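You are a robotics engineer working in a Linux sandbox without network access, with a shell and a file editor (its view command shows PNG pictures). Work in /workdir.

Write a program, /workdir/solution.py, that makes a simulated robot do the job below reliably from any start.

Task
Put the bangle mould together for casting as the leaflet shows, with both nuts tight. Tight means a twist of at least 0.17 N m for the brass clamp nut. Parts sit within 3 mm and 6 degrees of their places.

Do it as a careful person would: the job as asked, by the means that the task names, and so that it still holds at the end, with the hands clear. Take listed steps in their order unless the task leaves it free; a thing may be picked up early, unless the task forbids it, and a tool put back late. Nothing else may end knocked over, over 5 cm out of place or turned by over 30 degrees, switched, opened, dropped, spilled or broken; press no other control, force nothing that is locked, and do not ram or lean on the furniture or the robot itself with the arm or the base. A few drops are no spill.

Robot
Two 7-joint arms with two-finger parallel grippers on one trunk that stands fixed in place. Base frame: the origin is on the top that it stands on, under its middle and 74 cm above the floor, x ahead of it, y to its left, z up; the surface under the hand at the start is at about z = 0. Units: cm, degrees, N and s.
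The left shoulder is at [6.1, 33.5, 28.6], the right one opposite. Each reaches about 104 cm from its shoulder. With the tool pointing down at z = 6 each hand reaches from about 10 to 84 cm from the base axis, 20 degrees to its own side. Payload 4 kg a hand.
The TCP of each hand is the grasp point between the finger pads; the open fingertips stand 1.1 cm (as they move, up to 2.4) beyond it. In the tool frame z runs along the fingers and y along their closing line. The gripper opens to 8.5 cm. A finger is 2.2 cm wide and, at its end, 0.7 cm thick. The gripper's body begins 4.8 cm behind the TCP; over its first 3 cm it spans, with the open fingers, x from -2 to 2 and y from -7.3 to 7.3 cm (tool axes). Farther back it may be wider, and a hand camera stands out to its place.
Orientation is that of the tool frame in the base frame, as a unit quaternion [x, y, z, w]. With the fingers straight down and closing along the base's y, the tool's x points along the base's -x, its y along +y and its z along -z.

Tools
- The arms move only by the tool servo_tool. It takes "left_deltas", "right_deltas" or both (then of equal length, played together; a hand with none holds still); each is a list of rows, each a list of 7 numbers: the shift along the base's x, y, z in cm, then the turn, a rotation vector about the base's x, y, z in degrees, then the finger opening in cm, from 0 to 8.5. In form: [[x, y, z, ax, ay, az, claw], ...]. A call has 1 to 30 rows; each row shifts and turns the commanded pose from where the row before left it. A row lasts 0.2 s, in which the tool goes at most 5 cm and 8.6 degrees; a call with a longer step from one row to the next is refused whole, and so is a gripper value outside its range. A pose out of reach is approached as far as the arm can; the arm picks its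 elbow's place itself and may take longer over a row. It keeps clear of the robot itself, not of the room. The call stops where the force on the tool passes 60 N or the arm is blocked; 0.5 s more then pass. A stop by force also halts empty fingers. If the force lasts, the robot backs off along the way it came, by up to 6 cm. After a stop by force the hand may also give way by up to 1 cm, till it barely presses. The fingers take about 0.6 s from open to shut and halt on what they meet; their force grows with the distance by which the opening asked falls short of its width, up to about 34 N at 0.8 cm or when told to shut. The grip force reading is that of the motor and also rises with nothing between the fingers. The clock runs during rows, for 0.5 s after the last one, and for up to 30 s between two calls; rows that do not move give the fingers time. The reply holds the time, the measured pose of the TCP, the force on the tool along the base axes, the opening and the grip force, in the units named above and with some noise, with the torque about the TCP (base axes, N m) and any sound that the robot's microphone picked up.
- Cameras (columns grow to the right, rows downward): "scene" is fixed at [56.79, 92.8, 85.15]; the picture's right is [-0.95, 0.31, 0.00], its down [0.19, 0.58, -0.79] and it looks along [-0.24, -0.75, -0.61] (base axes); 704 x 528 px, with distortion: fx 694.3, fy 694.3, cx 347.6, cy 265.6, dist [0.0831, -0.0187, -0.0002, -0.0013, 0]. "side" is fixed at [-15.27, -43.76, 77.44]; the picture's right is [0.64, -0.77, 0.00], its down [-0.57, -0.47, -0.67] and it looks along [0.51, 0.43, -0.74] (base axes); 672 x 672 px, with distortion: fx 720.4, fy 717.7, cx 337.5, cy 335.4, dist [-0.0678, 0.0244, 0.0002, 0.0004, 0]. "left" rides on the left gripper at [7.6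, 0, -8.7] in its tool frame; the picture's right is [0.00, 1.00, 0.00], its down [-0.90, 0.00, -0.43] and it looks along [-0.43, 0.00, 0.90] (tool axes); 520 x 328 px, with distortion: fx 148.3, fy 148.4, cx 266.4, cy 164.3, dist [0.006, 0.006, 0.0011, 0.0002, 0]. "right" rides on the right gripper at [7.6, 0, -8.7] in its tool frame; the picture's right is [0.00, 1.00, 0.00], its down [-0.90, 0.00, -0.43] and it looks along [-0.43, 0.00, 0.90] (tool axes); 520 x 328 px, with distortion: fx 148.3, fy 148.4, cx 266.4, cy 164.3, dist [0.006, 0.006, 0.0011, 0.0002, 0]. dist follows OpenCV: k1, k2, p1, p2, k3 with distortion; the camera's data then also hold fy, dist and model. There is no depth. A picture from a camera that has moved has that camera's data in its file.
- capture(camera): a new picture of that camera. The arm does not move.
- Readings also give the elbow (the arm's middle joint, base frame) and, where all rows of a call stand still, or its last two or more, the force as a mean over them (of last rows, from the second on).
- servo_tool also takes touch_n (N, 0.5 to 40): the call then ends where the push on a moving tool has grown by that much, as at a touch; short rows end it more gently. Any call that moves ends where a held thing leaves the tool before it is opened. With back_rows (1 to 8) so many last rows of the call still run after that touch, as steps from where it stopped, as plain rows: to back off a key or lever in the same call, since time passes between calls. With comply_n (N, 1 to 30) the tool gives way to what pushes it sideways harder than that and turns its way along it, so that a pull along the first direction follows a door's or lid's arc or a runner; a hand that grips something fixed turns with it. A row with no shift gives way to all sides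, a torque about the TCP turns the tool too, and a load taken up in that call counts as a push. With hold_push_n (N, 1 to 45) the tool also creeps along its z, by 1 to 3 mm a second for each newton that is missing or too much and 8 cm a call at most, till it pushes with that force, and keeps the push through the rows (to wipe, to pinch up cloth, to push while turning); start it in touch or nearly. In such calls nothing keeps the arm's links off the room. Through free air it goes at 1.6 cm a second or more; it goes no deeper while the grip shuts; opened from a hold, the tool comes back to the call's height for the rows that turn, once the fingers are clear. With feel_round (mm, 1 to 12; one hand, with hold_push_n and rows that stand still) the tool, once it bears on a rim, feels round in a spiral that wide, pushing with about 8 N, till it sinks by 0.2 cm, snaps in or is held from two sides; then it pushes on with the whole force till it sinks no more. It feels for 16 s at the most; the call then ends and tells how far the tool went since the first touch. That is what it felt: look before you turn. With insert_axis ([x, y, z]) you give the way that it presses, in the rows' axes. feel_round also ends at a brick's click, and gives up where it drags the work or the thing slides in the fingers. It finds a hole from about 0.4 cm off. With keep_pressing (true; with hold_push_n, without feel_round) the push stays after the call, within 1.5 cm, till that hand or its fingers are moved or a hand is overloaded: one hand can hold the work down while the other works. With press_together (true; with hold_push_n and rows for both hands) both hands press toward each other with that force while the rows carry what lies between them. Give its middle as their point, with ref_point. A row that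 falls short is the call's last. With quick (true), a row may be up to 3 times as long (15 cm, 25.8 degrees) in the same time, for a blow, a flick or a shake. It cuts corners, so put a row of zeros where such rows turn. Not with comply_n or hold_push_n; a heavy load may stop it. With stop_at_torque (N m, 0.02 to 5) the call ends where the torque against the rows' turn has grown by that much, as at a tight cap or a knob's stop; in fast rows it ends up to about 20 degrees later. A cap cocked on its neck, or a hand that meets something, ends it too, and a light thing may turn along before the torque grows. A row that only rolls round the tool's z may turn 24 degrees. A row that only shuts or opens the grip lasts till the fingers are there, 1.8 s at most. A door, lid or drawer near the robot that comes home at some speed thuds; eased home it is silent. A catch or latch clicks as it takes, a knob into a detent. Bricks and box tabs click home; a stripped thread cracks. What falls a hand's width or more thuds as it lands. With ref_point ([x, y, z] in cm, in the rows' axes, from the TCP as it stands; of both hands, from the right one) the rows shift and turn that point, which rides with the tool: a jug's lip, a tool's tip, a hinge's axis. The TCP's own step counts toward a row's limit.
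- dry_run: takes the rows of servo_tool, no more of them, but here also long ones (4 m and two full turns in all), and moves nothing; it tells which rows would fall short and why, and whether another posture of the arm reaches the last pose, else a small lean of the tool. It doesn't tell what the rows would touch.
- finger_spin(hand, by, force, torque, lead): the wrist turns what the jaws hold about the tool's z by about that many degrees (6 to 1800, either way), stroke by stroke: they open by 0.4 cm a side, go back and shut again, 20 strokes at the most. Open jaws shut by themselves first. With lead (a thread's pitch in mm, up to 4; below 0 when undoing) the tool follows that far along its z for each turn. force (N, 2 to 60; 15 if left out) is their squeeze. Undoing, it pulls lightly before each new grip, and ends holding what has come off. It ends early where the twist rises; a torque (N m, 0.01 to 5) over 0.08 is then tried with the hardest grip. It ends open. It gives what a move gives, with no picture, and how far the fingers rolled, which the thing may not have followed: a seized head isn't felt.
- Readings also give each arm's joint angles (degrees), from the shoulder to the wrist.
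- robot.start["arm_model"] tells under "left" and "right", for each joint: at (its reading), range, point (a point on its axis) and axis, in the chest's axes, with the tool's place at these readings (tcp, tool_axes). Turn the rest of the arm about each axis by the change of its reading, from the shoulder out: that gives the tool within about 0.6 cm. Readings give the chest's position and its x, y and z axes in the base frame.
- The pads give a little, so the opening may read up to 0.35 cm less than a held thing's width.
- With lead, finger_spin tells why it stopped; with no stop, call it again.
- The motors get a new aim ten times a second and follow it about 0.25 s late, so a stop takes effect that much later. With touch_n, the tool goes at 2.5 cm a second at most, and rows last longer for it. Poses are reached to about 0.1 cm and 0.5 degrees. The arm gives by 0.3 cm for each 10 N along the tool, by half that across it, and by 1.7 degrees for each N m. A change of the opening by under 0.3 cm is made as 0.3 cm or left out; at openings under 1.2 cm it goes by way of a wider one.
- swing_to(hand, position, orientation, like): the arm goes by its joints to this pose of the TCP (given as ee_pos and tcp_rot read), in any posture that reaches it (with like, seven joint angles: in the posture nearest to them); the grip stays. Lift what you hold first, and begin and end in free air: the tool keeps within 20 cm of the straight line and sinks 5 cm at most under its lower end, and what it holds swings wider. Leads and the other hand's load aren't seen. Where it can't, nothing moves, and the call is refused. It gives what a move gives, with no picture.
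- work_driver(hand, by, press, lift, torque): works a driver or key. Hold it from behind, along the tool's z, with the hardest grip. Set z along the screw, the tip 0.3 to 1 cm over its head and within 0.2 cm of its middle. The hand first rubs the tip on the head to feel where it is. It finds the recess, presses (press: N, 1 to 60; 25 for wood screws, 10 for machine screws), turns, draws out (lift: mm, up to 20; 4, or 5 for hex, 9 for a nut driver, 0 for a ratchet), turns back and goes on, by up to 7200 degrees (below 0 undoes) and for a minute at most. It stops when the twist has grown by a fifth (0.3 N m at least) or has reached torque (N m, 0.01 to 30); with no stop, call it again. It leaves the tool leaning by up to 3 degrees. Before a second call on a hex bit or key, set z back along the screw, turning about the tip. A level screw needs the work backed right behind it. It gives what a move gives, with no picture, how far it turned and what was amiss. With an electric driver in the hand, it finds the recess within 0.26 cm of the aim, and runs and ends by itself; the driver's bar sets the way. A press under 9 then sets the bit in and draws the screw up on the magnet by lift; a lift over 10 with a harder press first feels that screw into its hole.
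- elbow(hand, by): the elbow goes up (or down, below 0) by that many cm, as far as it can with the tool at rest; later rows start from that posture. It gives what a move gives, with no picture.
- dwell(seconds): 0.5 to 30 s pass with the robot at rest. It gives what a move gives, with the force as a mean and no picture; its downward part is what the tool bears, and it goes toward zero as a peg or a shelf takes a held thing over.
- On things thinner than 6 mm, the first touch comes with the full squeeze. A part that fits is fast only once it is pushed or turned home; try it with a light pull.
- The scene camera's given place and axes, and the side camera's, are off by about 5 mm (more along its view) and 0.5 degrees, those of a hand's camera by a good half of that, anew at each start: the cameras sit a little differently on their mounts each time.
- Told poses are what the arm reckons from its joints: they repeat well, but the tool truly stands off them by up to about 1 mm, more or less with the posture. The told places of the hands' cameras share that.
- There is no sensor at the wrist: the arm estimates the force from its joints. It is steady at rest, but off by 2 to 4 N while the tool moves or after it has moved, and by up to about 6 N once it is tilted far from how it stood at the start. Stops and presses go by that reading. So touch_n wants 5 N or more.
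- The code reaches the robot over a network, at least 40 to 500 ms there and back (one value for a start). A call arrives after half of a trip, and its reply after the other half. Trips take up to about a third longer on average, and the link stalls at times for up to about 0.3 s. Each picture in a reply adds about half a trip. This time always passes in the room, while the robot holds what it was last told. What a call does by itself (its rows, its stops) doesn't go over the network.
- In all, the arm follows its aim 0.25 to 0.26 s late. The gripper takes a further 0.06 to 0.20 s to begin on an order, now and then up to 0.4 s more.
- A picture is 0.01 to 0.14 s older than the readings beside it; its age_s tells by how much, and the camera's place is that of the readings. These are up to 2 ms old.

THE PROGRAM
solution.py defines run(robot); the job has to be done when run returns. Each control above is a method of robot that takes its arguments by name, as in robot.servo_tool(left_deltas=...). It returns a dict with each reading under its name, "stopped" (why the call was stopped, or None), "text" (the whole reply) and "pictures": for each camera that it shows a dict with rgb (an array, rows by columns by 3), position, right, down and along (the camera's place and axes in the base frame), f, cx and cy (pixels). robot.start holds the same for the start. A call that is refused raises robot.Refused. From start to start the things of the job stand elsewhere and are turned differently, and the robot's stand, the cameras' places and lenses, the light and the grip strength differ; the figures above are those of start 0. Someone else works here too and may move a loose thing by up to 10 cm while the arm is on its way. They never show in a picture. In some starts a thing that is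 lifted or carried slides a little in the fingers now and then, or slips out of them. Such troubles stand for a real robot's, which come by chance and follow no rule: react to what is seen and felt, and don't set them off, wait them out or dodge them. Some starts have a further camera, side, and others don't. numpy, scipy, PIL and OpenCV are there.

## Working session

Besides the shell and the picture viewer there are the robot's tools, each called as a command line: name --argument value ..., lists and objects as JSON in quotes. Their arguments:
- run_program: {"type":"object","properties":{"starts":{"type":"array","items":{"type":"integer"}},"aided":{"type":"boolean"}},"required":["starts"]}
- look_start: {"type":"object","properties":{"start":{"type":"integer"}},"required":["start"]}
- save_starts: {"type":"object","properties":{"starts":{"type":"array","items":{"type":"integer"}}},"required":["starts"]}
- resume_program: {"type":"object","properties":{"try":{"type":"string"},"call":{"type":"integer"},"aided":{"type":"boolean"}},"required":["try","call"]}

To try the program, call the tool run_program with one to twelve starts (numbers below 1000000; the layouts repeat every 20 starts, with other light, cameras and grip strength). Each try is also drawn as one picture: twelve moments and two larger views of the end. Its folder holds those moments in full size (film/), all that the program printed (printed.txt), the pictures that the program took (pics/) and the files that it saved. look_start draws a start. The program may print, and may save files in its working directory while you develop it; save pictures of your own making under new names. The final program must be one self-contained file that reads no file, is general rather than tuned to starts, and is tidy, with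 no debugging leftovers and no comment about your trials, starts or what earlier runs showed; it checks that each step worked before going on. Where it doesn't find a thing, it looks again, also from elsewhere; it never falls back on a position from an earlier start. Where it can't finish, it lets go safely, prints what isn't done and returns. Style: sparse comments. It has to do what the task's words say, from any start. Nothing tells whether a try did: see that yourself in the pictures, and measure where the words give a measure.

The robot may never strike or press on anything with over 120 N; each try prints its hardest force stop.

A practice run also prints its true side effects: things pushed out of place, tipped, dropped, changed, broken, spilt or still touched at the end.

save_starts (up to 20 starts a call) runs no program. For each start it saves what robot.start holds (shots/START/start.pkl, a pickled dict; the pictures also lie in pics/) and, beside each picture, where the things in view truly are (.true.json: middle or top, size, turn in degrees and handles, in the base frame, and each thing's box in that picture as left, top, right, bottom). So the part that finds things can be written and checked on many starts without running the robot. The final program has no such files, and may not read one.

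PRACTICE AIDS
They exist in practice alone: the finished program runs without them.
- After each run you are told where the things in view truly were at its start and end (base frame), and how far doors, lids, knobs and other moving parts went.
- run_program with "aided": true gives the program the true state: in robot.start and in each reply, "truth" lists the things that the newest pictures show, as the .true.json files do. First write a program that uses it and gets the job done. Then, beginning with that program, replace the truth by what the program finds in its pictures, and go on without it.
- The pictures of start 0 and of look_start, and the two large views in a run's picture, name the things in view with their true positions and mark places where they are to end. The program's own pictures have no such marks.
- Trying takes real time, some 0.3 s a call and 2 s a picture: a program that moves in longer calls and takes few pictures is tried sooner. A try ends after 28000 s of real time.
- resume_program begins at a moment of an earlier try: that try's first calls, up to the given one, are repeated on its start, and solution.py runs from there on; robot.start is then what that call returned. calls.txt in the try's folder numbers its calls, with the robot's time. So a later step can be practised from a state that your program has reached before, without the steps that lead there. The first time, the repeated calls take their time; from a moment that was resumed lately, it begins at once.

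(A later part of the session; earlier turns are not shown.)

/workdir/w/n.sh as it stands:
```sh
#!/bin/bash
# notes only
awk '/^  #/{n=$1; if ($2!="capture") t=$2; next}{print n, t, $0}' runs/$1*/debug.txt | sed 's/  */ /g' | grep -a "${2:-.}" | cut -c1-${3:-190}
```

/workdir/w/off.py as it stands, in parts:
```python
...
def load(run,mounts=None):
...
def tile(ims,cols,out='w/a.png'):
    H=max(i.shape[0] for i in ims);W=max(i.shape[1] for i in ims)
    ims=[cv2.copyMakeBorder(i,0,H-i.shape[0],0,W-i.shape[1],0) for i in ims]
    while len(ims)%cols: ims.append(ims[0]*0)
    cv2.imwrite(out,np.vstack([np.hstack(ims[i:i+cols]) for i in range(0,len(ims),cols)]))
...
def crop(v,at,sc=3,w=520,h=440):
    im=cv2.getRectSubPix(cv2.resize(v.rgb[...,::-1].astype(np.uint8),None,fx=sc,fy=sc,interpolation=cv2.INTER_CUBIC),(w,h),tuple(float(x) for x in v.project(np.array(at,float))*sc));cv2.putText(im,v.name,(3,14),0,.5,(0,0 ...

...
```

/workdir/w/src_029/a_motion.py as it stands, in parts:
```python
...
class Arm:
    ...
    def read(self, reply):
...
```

View /workdir/runs/038_start86/film.png

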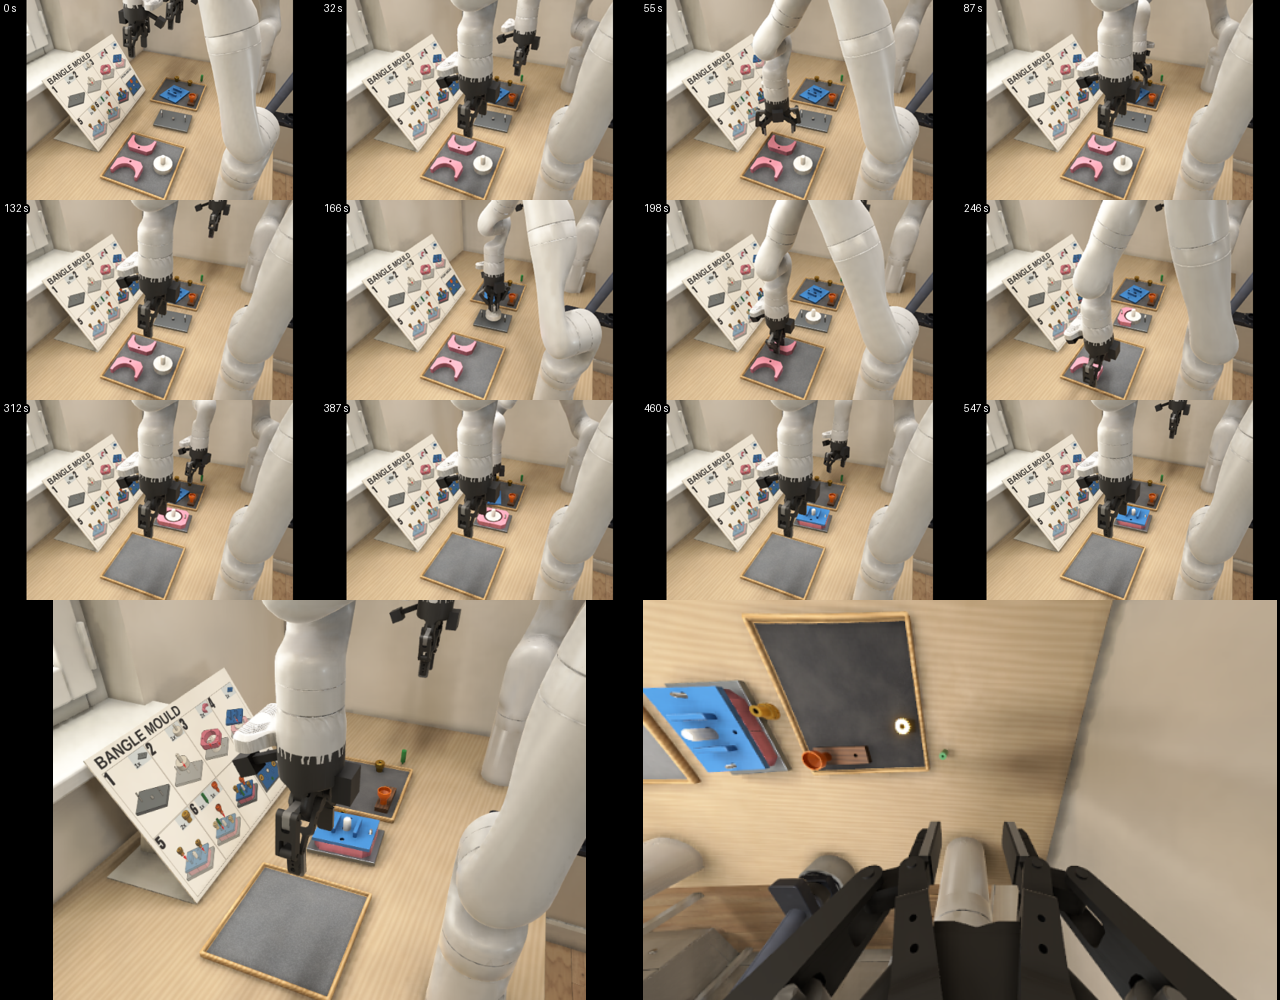

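```bash
cd /workdir; bash w/n.sh 038_start91 "." 230 | awk '/#37[4-9]/{c=1} c' | grep -av "route\|track" | head -75; sed -n '/#381 /,/#398 /p' runs/038_start91/debug.txt | cut -c1-200
```

```text
#374 1109.5 TROUBLE the vent tube lies awkwardly
#374 1109.5 PICK vent tube left [ 20.49 -28.38 3.56 -94.41 30. ] [ 71.03 48.12 0. 98.71 -65.68 12.58 -94.31] RELAY 
#380 1124.7 locate vent tube [ 20.15 -28.83 0.52] t90 y83.3 r0.69 m0.67 c0.83; [ 20.25 -28.14 0.68] t98 y-97.5 r0.67 m0.62 c0.86;
#380 1124.7 TROUBLE the vent tube keeps moving
#380 1124.7 PICK vent tube right [ 20.39 -26.77 2.74 83.3 -40. ] [ 38.68 49.71 -25. 132.15 42.55 51.75 159.31] 
#386 1149.2 locate vent tube [ 20.07 -28.83 0.16] t90 y84.0 r0.84 m0.82 c0.79; [ 20.07 -28.84 0.1 ] t90 y84.0 r0.81 m0.82 c0.79;
#393 1160.7 in hand [ 0.19 0. -0.14] 0.0 0.54 [0.54 0.55 0.56 0.56 0.61 0.51]
#395 1162.6 in hand [-1.41 0. 1.66] 0.0 0.63 CHANGED [0.57 0.57 0.63 0.58 0.51 0.4 ]
#399 1178.7 in hand [-0.06 -0. -0.05] -0.0 0.70 [0.7 0.68 0.3 0.31 0.68 0.6 ]
#401 1180.8 in hand [-0.06 -0. -0.05] -0.0 0.60 [0.6 0.59 0.43 0.44 0.58 0.53]
#403 1182.8 in hand [-0.06 -0. -0.05] -0.0 0.69 [0.69 0.7 0.55 0.55 0.59 0.58]
#403 1182.8 PLACE vent tube [ 25.6 11.11 7.28 210. 50.08] [ 54.23 73.69 0. 41.29 -19.74 111.28 -23.54]
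#405 1188.7 gauge -0.9
#409 1195.9 lowered 0 -0.7 [0. 0. 0.] 0.0
#412 1199.6 in hand [-0.09 0. -0.08] 0.0 0.64 [0.64 0.64 0.32 0.34 0.7 ]
#414 1201.7 in hand [-0.1 0. -0.09] 0.0 0.63 [0.63 0.67 0.42 0.42 0.68 0.51]
#416 1203.7 in hand [-0.09 -0. -0.08] -0.0 0.64 [0.64 0.64 0.51 0.56 0.73]
#416 1203.7 PLACE vent tube [ 25.53 11.17 7.28 210. 50.08] [ 54.31 73.7 0. 41.27 -19.8 111.27 -23.61]
#418 1209.6 gauge -0.9
#422 1216.8 lowered 0 -0.7 [0. 0. 0.] 0.0
#425 1220.4 in hand [-0.09 0. -0.08] -0.0 0.63 [0.63 0.63 0.31 0.35 0.7 ]
#427 1222.5 in hand [-0.1 0. -0.09] 0.0 0.65 [0.65 0.66 0.42 0.39 0.69 0.5 ]
#429 1224.6 in hand [-0.09 -0. -0.07] -0.0 0.60 [0.6 0.61 0.48 0.61 0.7 ]
#429 1224.6 PLACE vent tube [ 25.51 11.16 7.28 210. 50.08] [ 54.32 73.67 0. 41.34 -19.8 111.22 -23.61]
#431 1230.5 gauge -0.9
#435 1237.7 lowered 0 -0.7 [0. 0. 0.] 0.0
#438 1241.3 in hand [-0.1 0. -0.08] 0.0 0.63 [0.63 0.63 0.36 0.35 0.65 0.52]
#440 1243.4 in hand [-0.11 0. -0.09] 0.0 0.61 [0.61 0.61 0.33 0.34 0.64 0.49]
#442 1245.4 in hand [-0.09 -0. -0.07] -0.0 0.62 [0.62 0.62 0.54 0.57 0.7 0.53]
#442 1245.4 PLACE vent tube [ 25.54 11.17 7.28 210. 50.08] [ 54.3 73.71 0. 41.24 -19.8 111.29 -23.61]
#444 1251.3 gauge -0.9
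#448 1258.5 lowered 0 -0.7 [0. 0. 0.] 0.0
#448 1258.5 TROUBLE the vent tube does not go into its place
#455 1293.8 PICK vent tube left [ 26.56 24.75 2.99 -45.11 -35. ] [ 49.56 47.01 25. 118.41 -9.39 52.05 -153.21] 
#462 1317.7 locate vent tube [25.25 24.99 1.05] t90 y128.5 r0.75 m0.73 c0.85; [25.26 24.99 1.09] t96 y130.7 r0.72 m0.75 c0.87;
#462 1317.7 TROUBLE the vent tube keeps moving
#462 1317.7 PICK vent tube left [ 24.68 25.71 3.31 128.52 15. ] [ 29.5 32.03 0. 138.9 13.98 23.66 8.46] RELAY 
#468 1337.9 locate vent tube [25.28 25.03 1.09] t90 y129.5 r0.88 m0.74 c0.92; [25.28 25.03 1.09] t90 y129.5 r0.81 m0.75 c0.93;
#474 1350.2 in hand [-0.03 -0. 0.09] -0.0 0.87 [0.55 0.61 0.87 0.85]
#476 1352.0 in hand [-0.01 -0. -0.02] -0.0 0.87 [0.87 0.88]
#482 1367.1 TROUBLE the vent tube lies awkwardly
#482 1367.1 PICK vent tube left [ 24.3 26.36 3.33 164.73 15. ] [ 18.28 32.05 0. 138.58 -1.88 24.37 -1.19] RELAY 
#489 1377.2 locate vent tube [25.15 26.12 1.05] t90 y164.1 r0.90 m0.76 c0.92; [25.15 26.12 1.05] t90 y164.1 r0.84 m0.77 c0.93;
#495 1388.5 in hand [-0.25 0. 0.13] -0.0 0.73 [0.73 0.81]
#497 1390.3 in hand [ 0.07 -0. 0.22] -0.0 0.88 CHANGED [0.88 0.9 ]
#503 1403.8 TROUBLE the vent tube lies awkwardly
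#503 1403.8 PICK vent tube left [ 24.28 26.38 3.02 164.81 15. ] [ 18.23 32.68 0. 138.71 -1.95 23.61 -1.14] RELAY 
#510 1413.9 locate vent tube [25.23 26.14 1.06] t90 y164.5 r0.92 m0.77 c0.93; [25.22 26.14 1.06] t90 y164.4 r0.83 m0.77 c0.93;
#516 1424.9 in hand [-0.12 0. -0.21] 0.0 0.71 [0.71 0.77]
#518 1426.7 in hand [0.07 0. 0.27] 0.0 0.90 CHANGED [0.9 0.9]
#524 1441.2 TROUBLE the vent tube lies awkwardly
#524 1441.2 PICK vent tube left [ 24.31 26.44 3.03 165.16 15. ] [ 18. 32.65 0. 138.71 -2.03 23.64 -1.19] RELAY 
#531 1451.3 locate vent tube [25.18 26.17 1.05] t90 y164.1 r0.92 m0.78 c0.92; [25.17 26.18 1.05] t90 y164.0 r0.84 m0.78 c0.92;
#537 1462.1 in hand [-0.06 0. 0.08] 0.0 0.84 [0.56 0.69 0.84 0.84]
#539 1463.9 in hand [-0. 0. -0.] 0.0 0.87 [0.87 0.87]
#545 1478.7 TROUBLE the vent tube lies awkwardly
#545 1478.7 PICK vent tube left [ 24.29 26.39 3.3 164.82 15. ] [ 18.2 32.11 0. 138.62 -1.89 24.27 -1.19] RELAY 
#552 1487.9 locate vent tube [25.13 26.15 1.04] t90 y163.9 r0.88 m0.74 c0.92; [25.13 26.15 1.04] t90 y163.8 r0.80 m0.75 c0.92;
#558 1499.0 in hand [-0.35 0. 0.37] -0.0 0.57 [0.57 0.57 0.5 0.53 0.61 0.54]
#560 1500.8 in hand [0.07 0. 0.22] -0.0 0.86 CHANGED [0.86 0.88]
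#566 1516.5 TROUBLE the vent tube lies awkwardly
#566 1516.5 PICK vent tube left [ 24.31 26.34 3.06 164.82 15. ] [ 18.29 32.6 0. 138.63 -1.99 23.76 -1.18] RELAY 
#573 1526.7 locate vent tube [25.19 26.11 1.06] t90 y164.0 r0.92 m0.78 c0.91; [24.8 26.21 1.06] t90 y-16.1 r0.66 m0.64 c0.85;
#579 1538.1 in hand [-0.05 -0. 0.02] -0.0 0.85 [0.85 0.85]
#581 1539.9 in hand [-0.01 -0. -0.01] -0.0 0.91 [0.91 0.92]
#587 1554.5 TROUBLE the vent tube lies awkwardly
#587 1554.5 PICK vent tube left [ 24.26 26.36 3.31 164.82 15. ] [ 18.27 32.07 0. 138.66 -1.94 24.26 -1.22] RELAY 
#594 1564.8 locate vent tube [25.12 26.1 1.05] t90 y164.9 r0.93 m0.79 c0.91; [25.12 26.1 1.05] t90 y164.7 r0.85 m0.79 c0.91;
#600 1576.2 in hand [-0.02 0. 0.05] 0.0 0.85 [0.59 0.62 0.85 0.86]
#602 1578.1 in hand [-0.01 0. -0.02] 0.0 0.92 [0.92 0.93]
#608 1592.7 TROUBLE the vent tube lies awkwardly
#608 1592.7 PICK vent tube left [ 24.31 26.37 3.31 164.95 15. ] [ 18.19 32.1 0. 138.57 -1.96 24.33 -1.24] RELAY 
#615 1602.3 locate vent tube [25.19 26.13 1.05] t90 y164.1 r0.90 m0.75 c0.93; [25.18 26.13 1.05] t90 y164.0 r0.82 m0.75 c0.93;
#621 1614.0 in hand [-0.37 0. 0.44] -0.0 0.63 [0.63 0.73]
#623 1615.8 in hand [0.06 0. 0.21] 0.0 0.82 CHANGED [0.82 0.85]
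  #381 1137.5 swing_to l {'position': [28.0, 34.0, 25.0]} [27.97, 34.0, 25.01] F [0.3, -0.5, -0.5] T [0.14, 0.06, 0.23] w 8.53 0.2 J [0, -8, 3, 125, 0, 63, 2]
   route 1.3 z10
  #382 1146.9 swing_to r {'position': [20.392301511892082, -26.76779085742555, 10.0]} [20.39, -26.8, 10.03] F [-0.4, -2.0, 0.0] T [0.31, -0.11, 0.06] w 3.88 0.0 J [37, 36, -26, 132, 31, 60, 172]
  #383 1147.9 servo_tool r  [20.37, -26.78, 8.79] F [-0.7, 0.8, 0.8] T [0.09, -0.08, 0.12] w 8.53 0.0 J [37, 38, -27, 132, 33, 59, 170]
  #384 capture {'camera': 'right'}
  #385 1149.2 servo_tool r  [20.37, -26.78, 8.79] F [-0.7, 0.7, 0.9] T [0.11, -0.08, 0.13] w 8.53 0.1 J [37, 38, -27, 132, 33, 59, 170]
  #386 capture {'camera': 'right'}
   locate vent tube [ 20.07 -28.83   0.16] t90 y84.0 r0.84 m0.82 c0.79; [ 20.07 -28.84   0.1 ] t90 y84.0 r0.81 m0.82 c0.79;
  #387 1152.0 servo_tool r  [20.24, -26.76, 8.79] F [1.1, -0.6, 1.7] T [0.21, 0.1, -0.12] w 2.39 0.0 J [37, 39, -29, 132, 34, 59, 168]
  #388 1153.0 servo_tool r  [20.24, -26.76, 8.79] F [1.1, -0.6, 1.5] T [0.19, 0.09, -0.11] w 2.39 0.0 J [37, 39, -29, 132, 34, 59, 168]
  #389 1156.1 servo_tool r {'touch_n': 7} [20.29, -26.72, 3.25] F [-1.0, 0.3, 2.3] T [0.17, -0.21, 0.0] w 2.39 0.0 J [38, 49, -28, 132, 43, 53, 158]
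  #390 1158.0 servo_tool r {'touch_n': 7} [20.27, -26.72, 2.58] F [-0.9, 0.2, 1.4] T [0.09, -0.15, 0.0] w 2.39 0.1 J [38, 51, -27, 132, 44, 52, 157] stopped in row 6 (right hand): the force on the too
  #391 1159.1 servo_tool r  [20.27, -26.76, 2.67] F [-0.8, 0.0, 0.3] T [0.03, -0.12, -0.01] w 2.39 0.0 J [38, 50, -27, 132, 44, 53, 157]
  #392 1160.7 servo_tool r  [20.27, -26.76, 2.67] F [-0.7, 0.1, 0.3] T [0.02, -0.12, -0.03] w 1.16 23.8 J [38, 50, -27, 132, 44, 53, 157]
  #393 capture {'camera': 'right'}
   in hand [ 0.19  0.   -0.14] 0.0 0.54  [0.54 0.55 0.56 0.56 0.61 0.51]
  #394 1162.6 servo_tool r  [20.28, -26.73, 5.11] F [-0.3, -0.3, -1.8] T [-0.24, -0.04, -0.12] w 1.16 23.5 J [36, 46, -30, 132, 41, 56, 160]
  #395 capture {'camera': 'right'}
   in hand [-1.41  0.    1.66] 0.0 0.63 CHANGED [0.57 0.57 0.63 0.58 0.51 0.4 ]
   route 1.3 z12
  #396 1164.5 servo_tool r  [20.25, -26.79, 12.05] F [-0.7, -0.6, 0.3] T [-0.01, -0.09, -0.19] w 1.16 23.6 J [26, 37, -44, 131, 34, 69, 165]
   route 1.3 z22 1.3 z12
  #397 1170.5 swing_to r {'position': [28.0, -5.0, 22.0]} [28.01, -4.99, 22.05] F [-1.0, -1.4, 0.0] T [0.15, -0.27, 0.0] w 1.16 23.4 J [51, 12, -1, 110, 0, 58, 128]
  #398 1178.7 swing_to r {'position': [22.517832096981756, 2.653248691480119, 12.283905109292787]} [22.53, 2.61, 12.32] F [0.1, -2.2, 1.2] T [0.13, -0.29, -0.26] w 1.16 23.3 J [52, 57, -1, 71, -17, 10
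```

```bash
cd /workdir; cat > w/t53.py <<'E'
exec(open('w/off.py').read())
arms,V,log=load('038_start91')
print([c for c in V if 370<c<505])
ims=[]
for c in [c for c in V if 374<c<404]+[c for c in V if 448<c<505][::2]:
    v=V[c];at=v.tool_p+v.tool_R@[0,0,2.5] if v.opening<2 else ([20,-27.5,.6] if c<400 else [25,26,1])
    ims.append(crop(v,at,3,400,320))
tile(ims[:25],5)
E
python w/t53.py
```

```text
[378, 380, 384, 386, 393, 395, 399, 401, 403, 412, 414, 416, 425, 427, 429, 438, 440, 442, 458, 460, 462, 464, 466, 468, 474, 476, 485, 487, 489, 495, 497]
```

View /workdir/w/a.png

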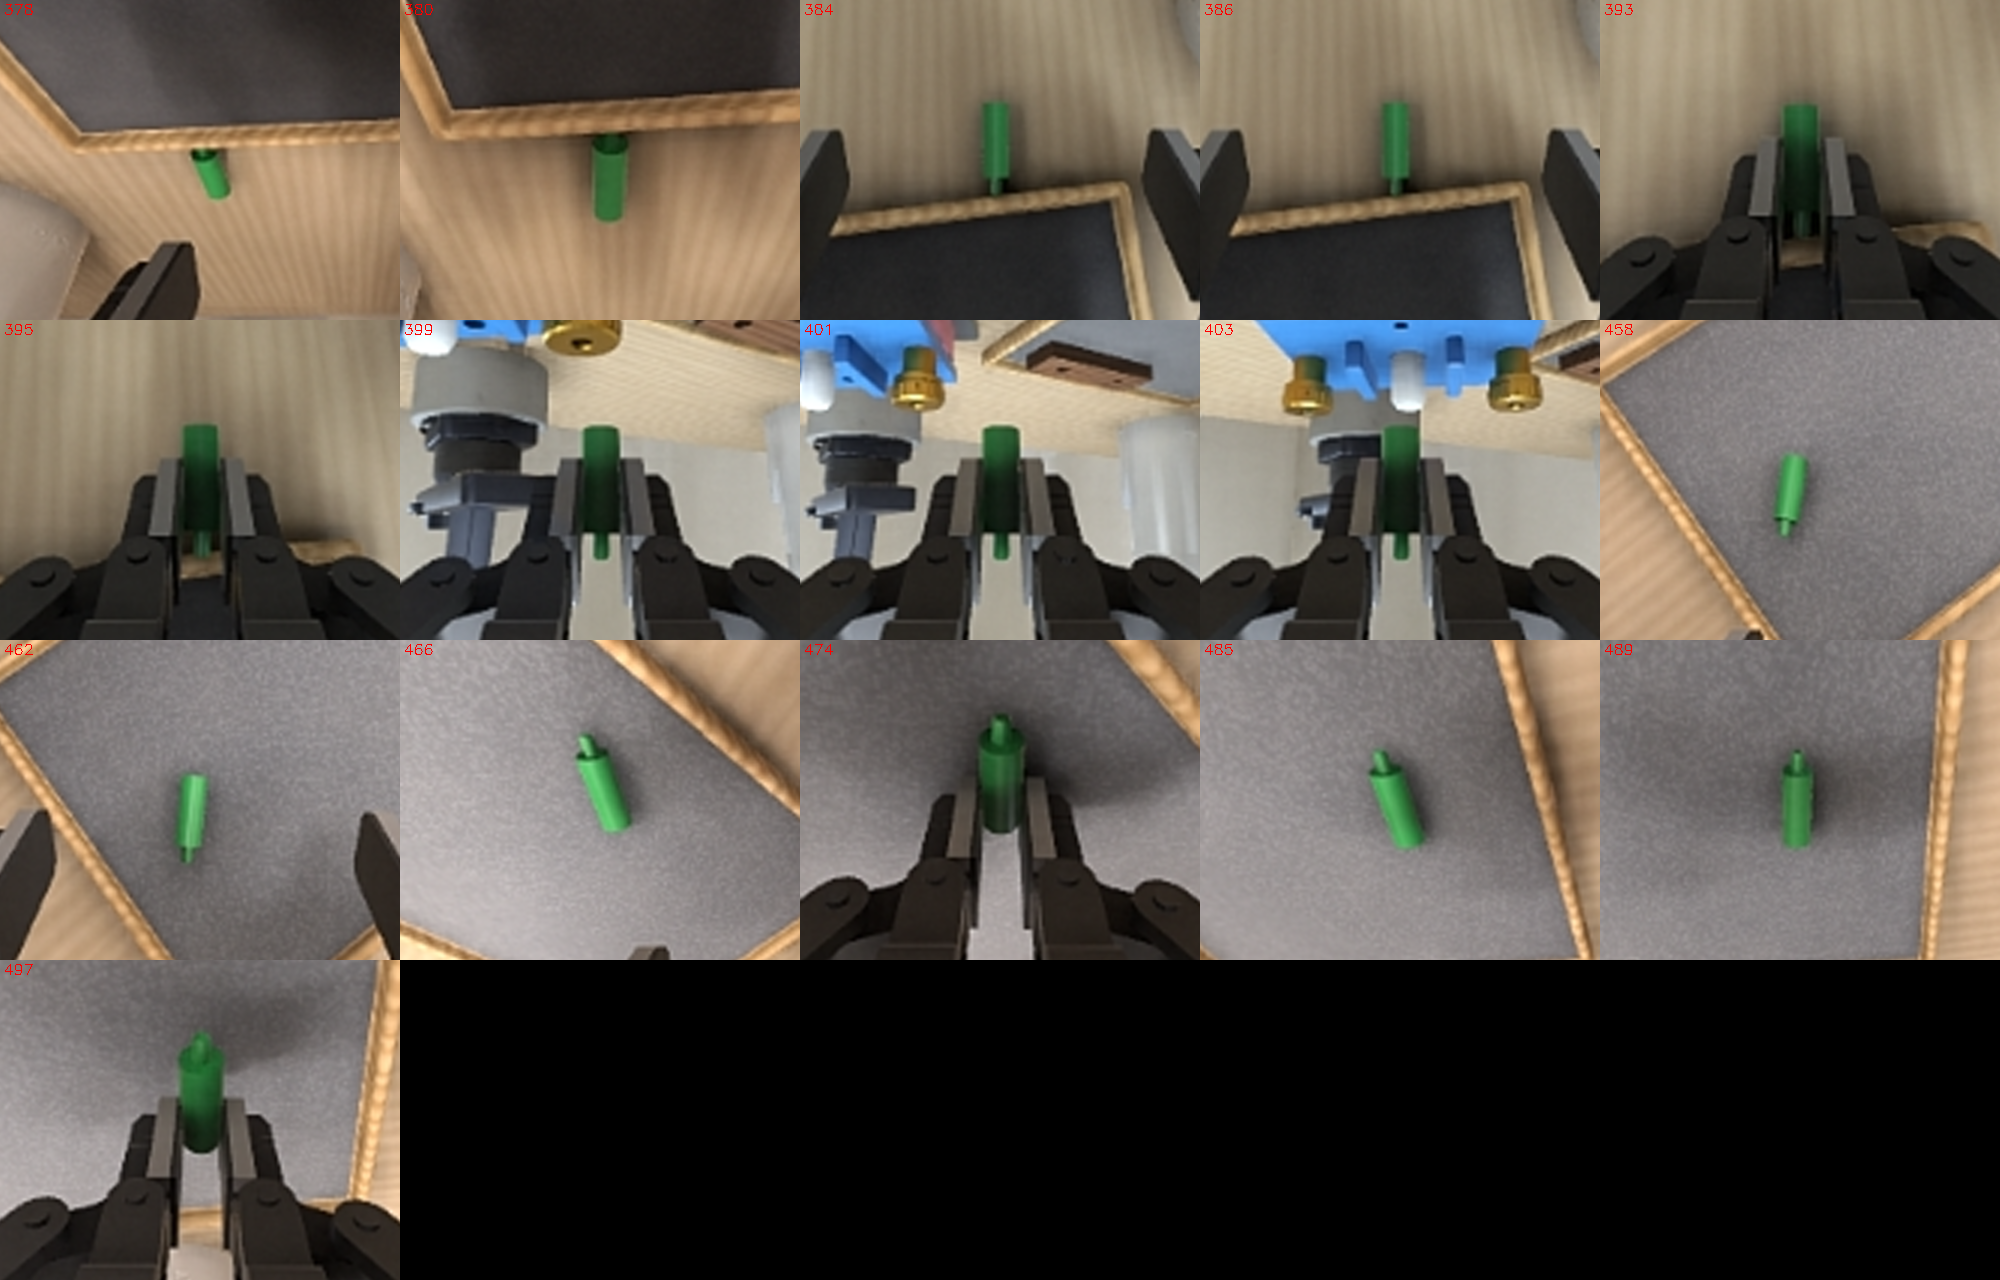

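```bash
cd /workdir; wc -l src/*; cat src/a_motion.py
```

```text
  210 src/a_motion.py
  240 src/b_vision.py
  168 src/c_parts.py
  182 src/d_plan.py
  201 src/e_find.py
  625 src/f_job.py
 1626 total
import contextlib
import copy
import functools
import itertools

import cv2
import numpy as np
from scipy.ndimage import gaussian_filter1d
from scipy.spatial.transform import Rotation as Rot

UP = np.array([0.0, 0.0, 1.0])


class Trouble(Exception):
    """A step did not work out."""


class Refusal(Trouble):
    """A move could not be made, and no harm is done."""


# ---------------------------------------------------------------- geometry

def wrap(angle):
    return (angle + 180.0) % 360.0 - 180.0


def unit(v):
    return v / np.maximum(np.linalg.norm(v, axis=-1, keepdims=True), 1e-9)


def heading(angle):
    return np.array([np.cos(np.radians(angle)), np.sin(np.radians(angle)), 0.0])


def bearing(v):
    return np.degrees(np.arctan2(v[1], v[0]))


def turn(vector):
    return Rot.from_rotvec(np.radians(vector)).as_matrix()


def frame(yaw, lean):
    """Tool axes: fingers down, camera looking along yaw, tips swung that way by lean."""
    cy, sy, cl, sl = (f(np.radians(a)) for a in (yaw, lean) for f in (np.cos, np.sin))
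    x = np.stack([-cy * cl, -sy * cl, -sl], -1)
    y = np.stack([-sy, cy, 0 * cy], -1)
    z = np.stack([cy * sl, sy * sl, -cl], -1)
    return np.stack([x, y, z], -1)


def tip_reach(opening):
    """How far the fingertips stand beyond the TCP."""
    return np.sqrt(5.72 ** 2 - (opening / 2 - 0.55) ** 2) - 3.26


def strain(joints):
    """How awkward rows of joint angles are; inf past the safe limits or with the wrist turned over."""
    used = abs(joints) / [150, 110, 165, 142, 150, 112, 162]
    cost = (used ** 8).sum(1) + abs(joints[:, 2]) / 25 + abs(joints[:, 4]) / 90
    over = (joints[:, 5] < 0) & (abs(joints[:, 4]) > 70)
    return np.where((used.max(1) > 1) | (joints[:, 3] < 30) | over, np.inf, cost)


def raised(pose, by):
    return np.asarray(pose, float) + [0, 0, by, 0, 0]


# ---------------------------------------------------------------- arms

class Arm:
    """One arm. A pose is (x, y, z, yaw, lean)."""

    def __init__(self, robot, side):
        self.robot, self.side = robot, side
        self.sign = 1 if side == 'left' else -1
        model, chest = robot.start['arm_model'][side], np.array(robot.start['chest position'])
        self.zero = np.array(model['at'])
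        self.points, self.axes = np.array(model['point']) + chest, unit(np.array(model['axis']))
        self.tcp = np.array(model['tcp']) + chest
        self.tool = Rot.from_matrix(np.array(model['tool_axes']).T).as_matrix()
        self.shoulder = self.points[0] * [1, 1, 0]
        self.claw, self.load = 8.5, None
        self.mount, self.calibrated = np.zeros(6), False
        self.read(robot.start)
        self.aim = self.pose

    def read(self, reply):
        def get(name):
            return np.array(reply[f'{self.side}_{name}'], float)
        self.p, self.R = get('ee_pos'), Rot.from_quat(get('tcp_rot')).as_matrix()
        self.joints, self.force, self.torque = get('joint angles'), get('contact_force'), get('wrist_torque')
        self.opening, self.squeeze = float(get('gripper_width')), float(get('grip_force'))
        yaw = wrap(bearing(self.R[:, 1]) - 90)
        lean = np.degrees(np.arctan2(self.R[:, 2] @ heading(yaw), -self.R[2, 2]))
        self.pose = np.r_[self.p, yaw, lean]
        return reply

    def chain(self, joints):
        """TCP, tool axes, joint points and joint axes for rows of joint angles."""
        R, t = np.tile(np.eye(3), (len(joints), 1, 1)), np.zeros((len(joints), 3))
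        points, axes = [], []
        for point, axis, change in zip(self.points, self.axes, (joints - self.zero).T):
            points.append(R @ point + t)
            axes.append(R @ axis)
            R = R @ turn(change[:, None] * axis)
            t = points[-1] - R @ point
        return R @ self.tcp + t, R @ self.tool, np.stack(points, 1), np.stack(axes, 1)

    def advance(self, joints, poses, free=1.0):
        """One least-motion step of the joints toward the poses, as the arm itself takes it."""
        p, R, points, axes = self.chain(joints)
        wanted = frame(poses[:, 3], poses[:, 4])
        error = np.c_[poses[:, :3] - p, 30 * Rot.from_matrix(wanted @ R.transpose(0, 2, 1)).as_rotvec()]
        J = np.concatenate([np.cross(axes, p[:, None] - points), 30 * axes], 2) * np.reshape(free, (-1, 1))
        step = np.degrees(J @ np.linalg.solve(J.transpose(0, 2, 1) @ J + np.eye(6), error[..., None]))[..., 0]
        return joints + step / np.maximum(1, abs(step).max(1, keepdims=True) / 25)

    def reach(self, poses, joints):
        """Joint angles for the poses, near the given ones and with the same swivel of the elbow."""
        poses = np.atleast_2d(poses)
        joints = np.broadcast_to(joints, (len(poses), 7))
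        for _ in range(16):
            joints = self.advance(joints, poses, [1, 1, 0, 1, 1, 1, 1])
        p, R = self.chain(joints)[:2]
        miss = abs(p - poses[:, :3]).max(1) + 30 * abs(R - frame(poses[:, 3], poses[:, 4])).max((1, 2))
        return np.where(miss[:, None] < 0.3, wrap(joints), 180.0)

    def postures(self, poses):
        """Six postures for each pose: three swivels of the elbow and the wrist either way round."""
        poses = np.repeat(poses, 3, 0)
        toward = bearing((poses[:, :3] - 31 * frame(poses[:, 3], poses[:, 4])[:, :, 2] - self.shoulder).T)
        joints = np.tile([[0.0, 20, swivel, 115, 0, 45, 0] for swivel in (0, 25, -25)], (len(poses) // 3, 1))
        joints[:, 0], joints[:, 6] = -self.sign * toward, 180 - self.sign * (poses[:, 3] - toward)
        joints = self.reach(poses, joints)
        return np.stack([joints, wrap(joints * [1, 1, 1, 1, 1, -1, 1] + [0, 0, 0, 0, 180, 0, 180])], 1).reshape(-1, 7)

    def call(self, control, **arguments):
        try:
            return self.read(getattr(self.robot, control)(**arguments))
        except self.robot.Refused as refusal:
            raise Refusal(f'the {self.side} arm refused: {refusal}') from None

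    def halt(self, why):
        self.aim = self.pose
        raise Trouble(f'the {self.side} arm: {why}')

    def swing(self, pose, joints):
        orientation = Rot.from_matrix(frame(pose[3], pose[4])).as_quat().tolist()
        stopped = self.call('swing_to', hand=self.side, position=pose[:3].tolist(), orientation=orientation,
                            like=joints.tolist())['stopped']
        if stopped or np.linalg.norm(self.p - pose[:3]) > 1:
            self.halt(stopped or 'fell short')
        self.aim = np.array(pose, float)

    def play(self, rows, **options):
        """Run the rows; tells whether they ended at a touch."""
        for first in range(0, len(rows), 30):
            chunk = np.array(rows[first:first + 30], float).tolist()
            stopped = self.call('servo_tool', **{f'{self.side}_deltas': chunk}, **options)['stopped']
            if stopped and (not options or 'measured' in stopped):
                self.halt(stopped)
            if stopped:
                return True
        return False

    def still(self, count):
        return [[0, 0, 0, 0, 0, 0, self.claw]] * count

    def go(self, pose, step=3.5, **options):
        """Go straight from the commanded pose to this one; tells whether that ended at a touch."""
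        span = np.r_[pose[:3] - self.aim[:3], wrap(pose[3:] - self.aim[3:])]
        count = int(max(np.linalg.norm(span[:3]) / step, np.linalg.norm(span[3:]) / 7)) + 1
        frames = frame(*np.linspace(self.aim[3:], self.aim[3:] + span[3:], count + 1).T)
        frames[0] = self.R if self.aim is self.pose else frames[0]
        turns = Rot.from_matrix(frames[1:] @ frames[:-1].transpose(0, 2, 1)).as_rotvec(degrees=True)
        if self.play([[*span[:3] / count, *by, self.claw] for by in turns] + self.still(1), **options):
            self.aim = self.aim + span * ((self.p - self.aim[:3]) @ span[:3]) / max(span[:3] @ span[:3], 1e-6)
            return True
        if np.linalg.norm(self.p - pose[:3]) > 0.8:
            self.halt('fell short')
        self.aim = np.array(pose, float)
        return False

    def spin(self, by, torque, pitch):
        """Turn what stands between the jaws; gives why that stopped early, if it did, and how far the fingers rolled."""
        reply = self.call('finger_spin', hand=self.side, by=by, force=60, torque=torque, lead=10 * pitch)
        self.aim = self.pose
        return reply['stopped'] or '', abs(reply.get('fingers rolled', 0))

    def unwind(self, yaw, joints):
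        """Roll the upright tool back to a yaw, the way round that takes the wrist back to these joint angles."""
        wound = 1.2 * self.sign * (self.joints[6] - joints[6])
        by = wound + wrap(yaw - self.aim[3] - wound)
        count = int(abs(by) / 15) + 1
        self.play([[0, 0, 0, 0, 0, by / count, self.claw]] * count)
        self.aim = np.r_[self.aim[:3], yaw, self.aim[4]]

    def lower(self, pose, step):
        """Go down to the pose, or till something bears the tool; gives the height left to go."""
        touched, left = self.go(pose, step, touch_n=7), self.p[2] - pose[2]
        return max(0.01, left) if touched or left > 0.2 else 0.0

    def grip(self, opening):
        self.claw = float(np.clip(opening, 0, 8.5))
        self.play(self.still(3))

    def holds(self, width):
        return self.squeeze > 6 and -0.4 < self.opening - width < 0.6
```

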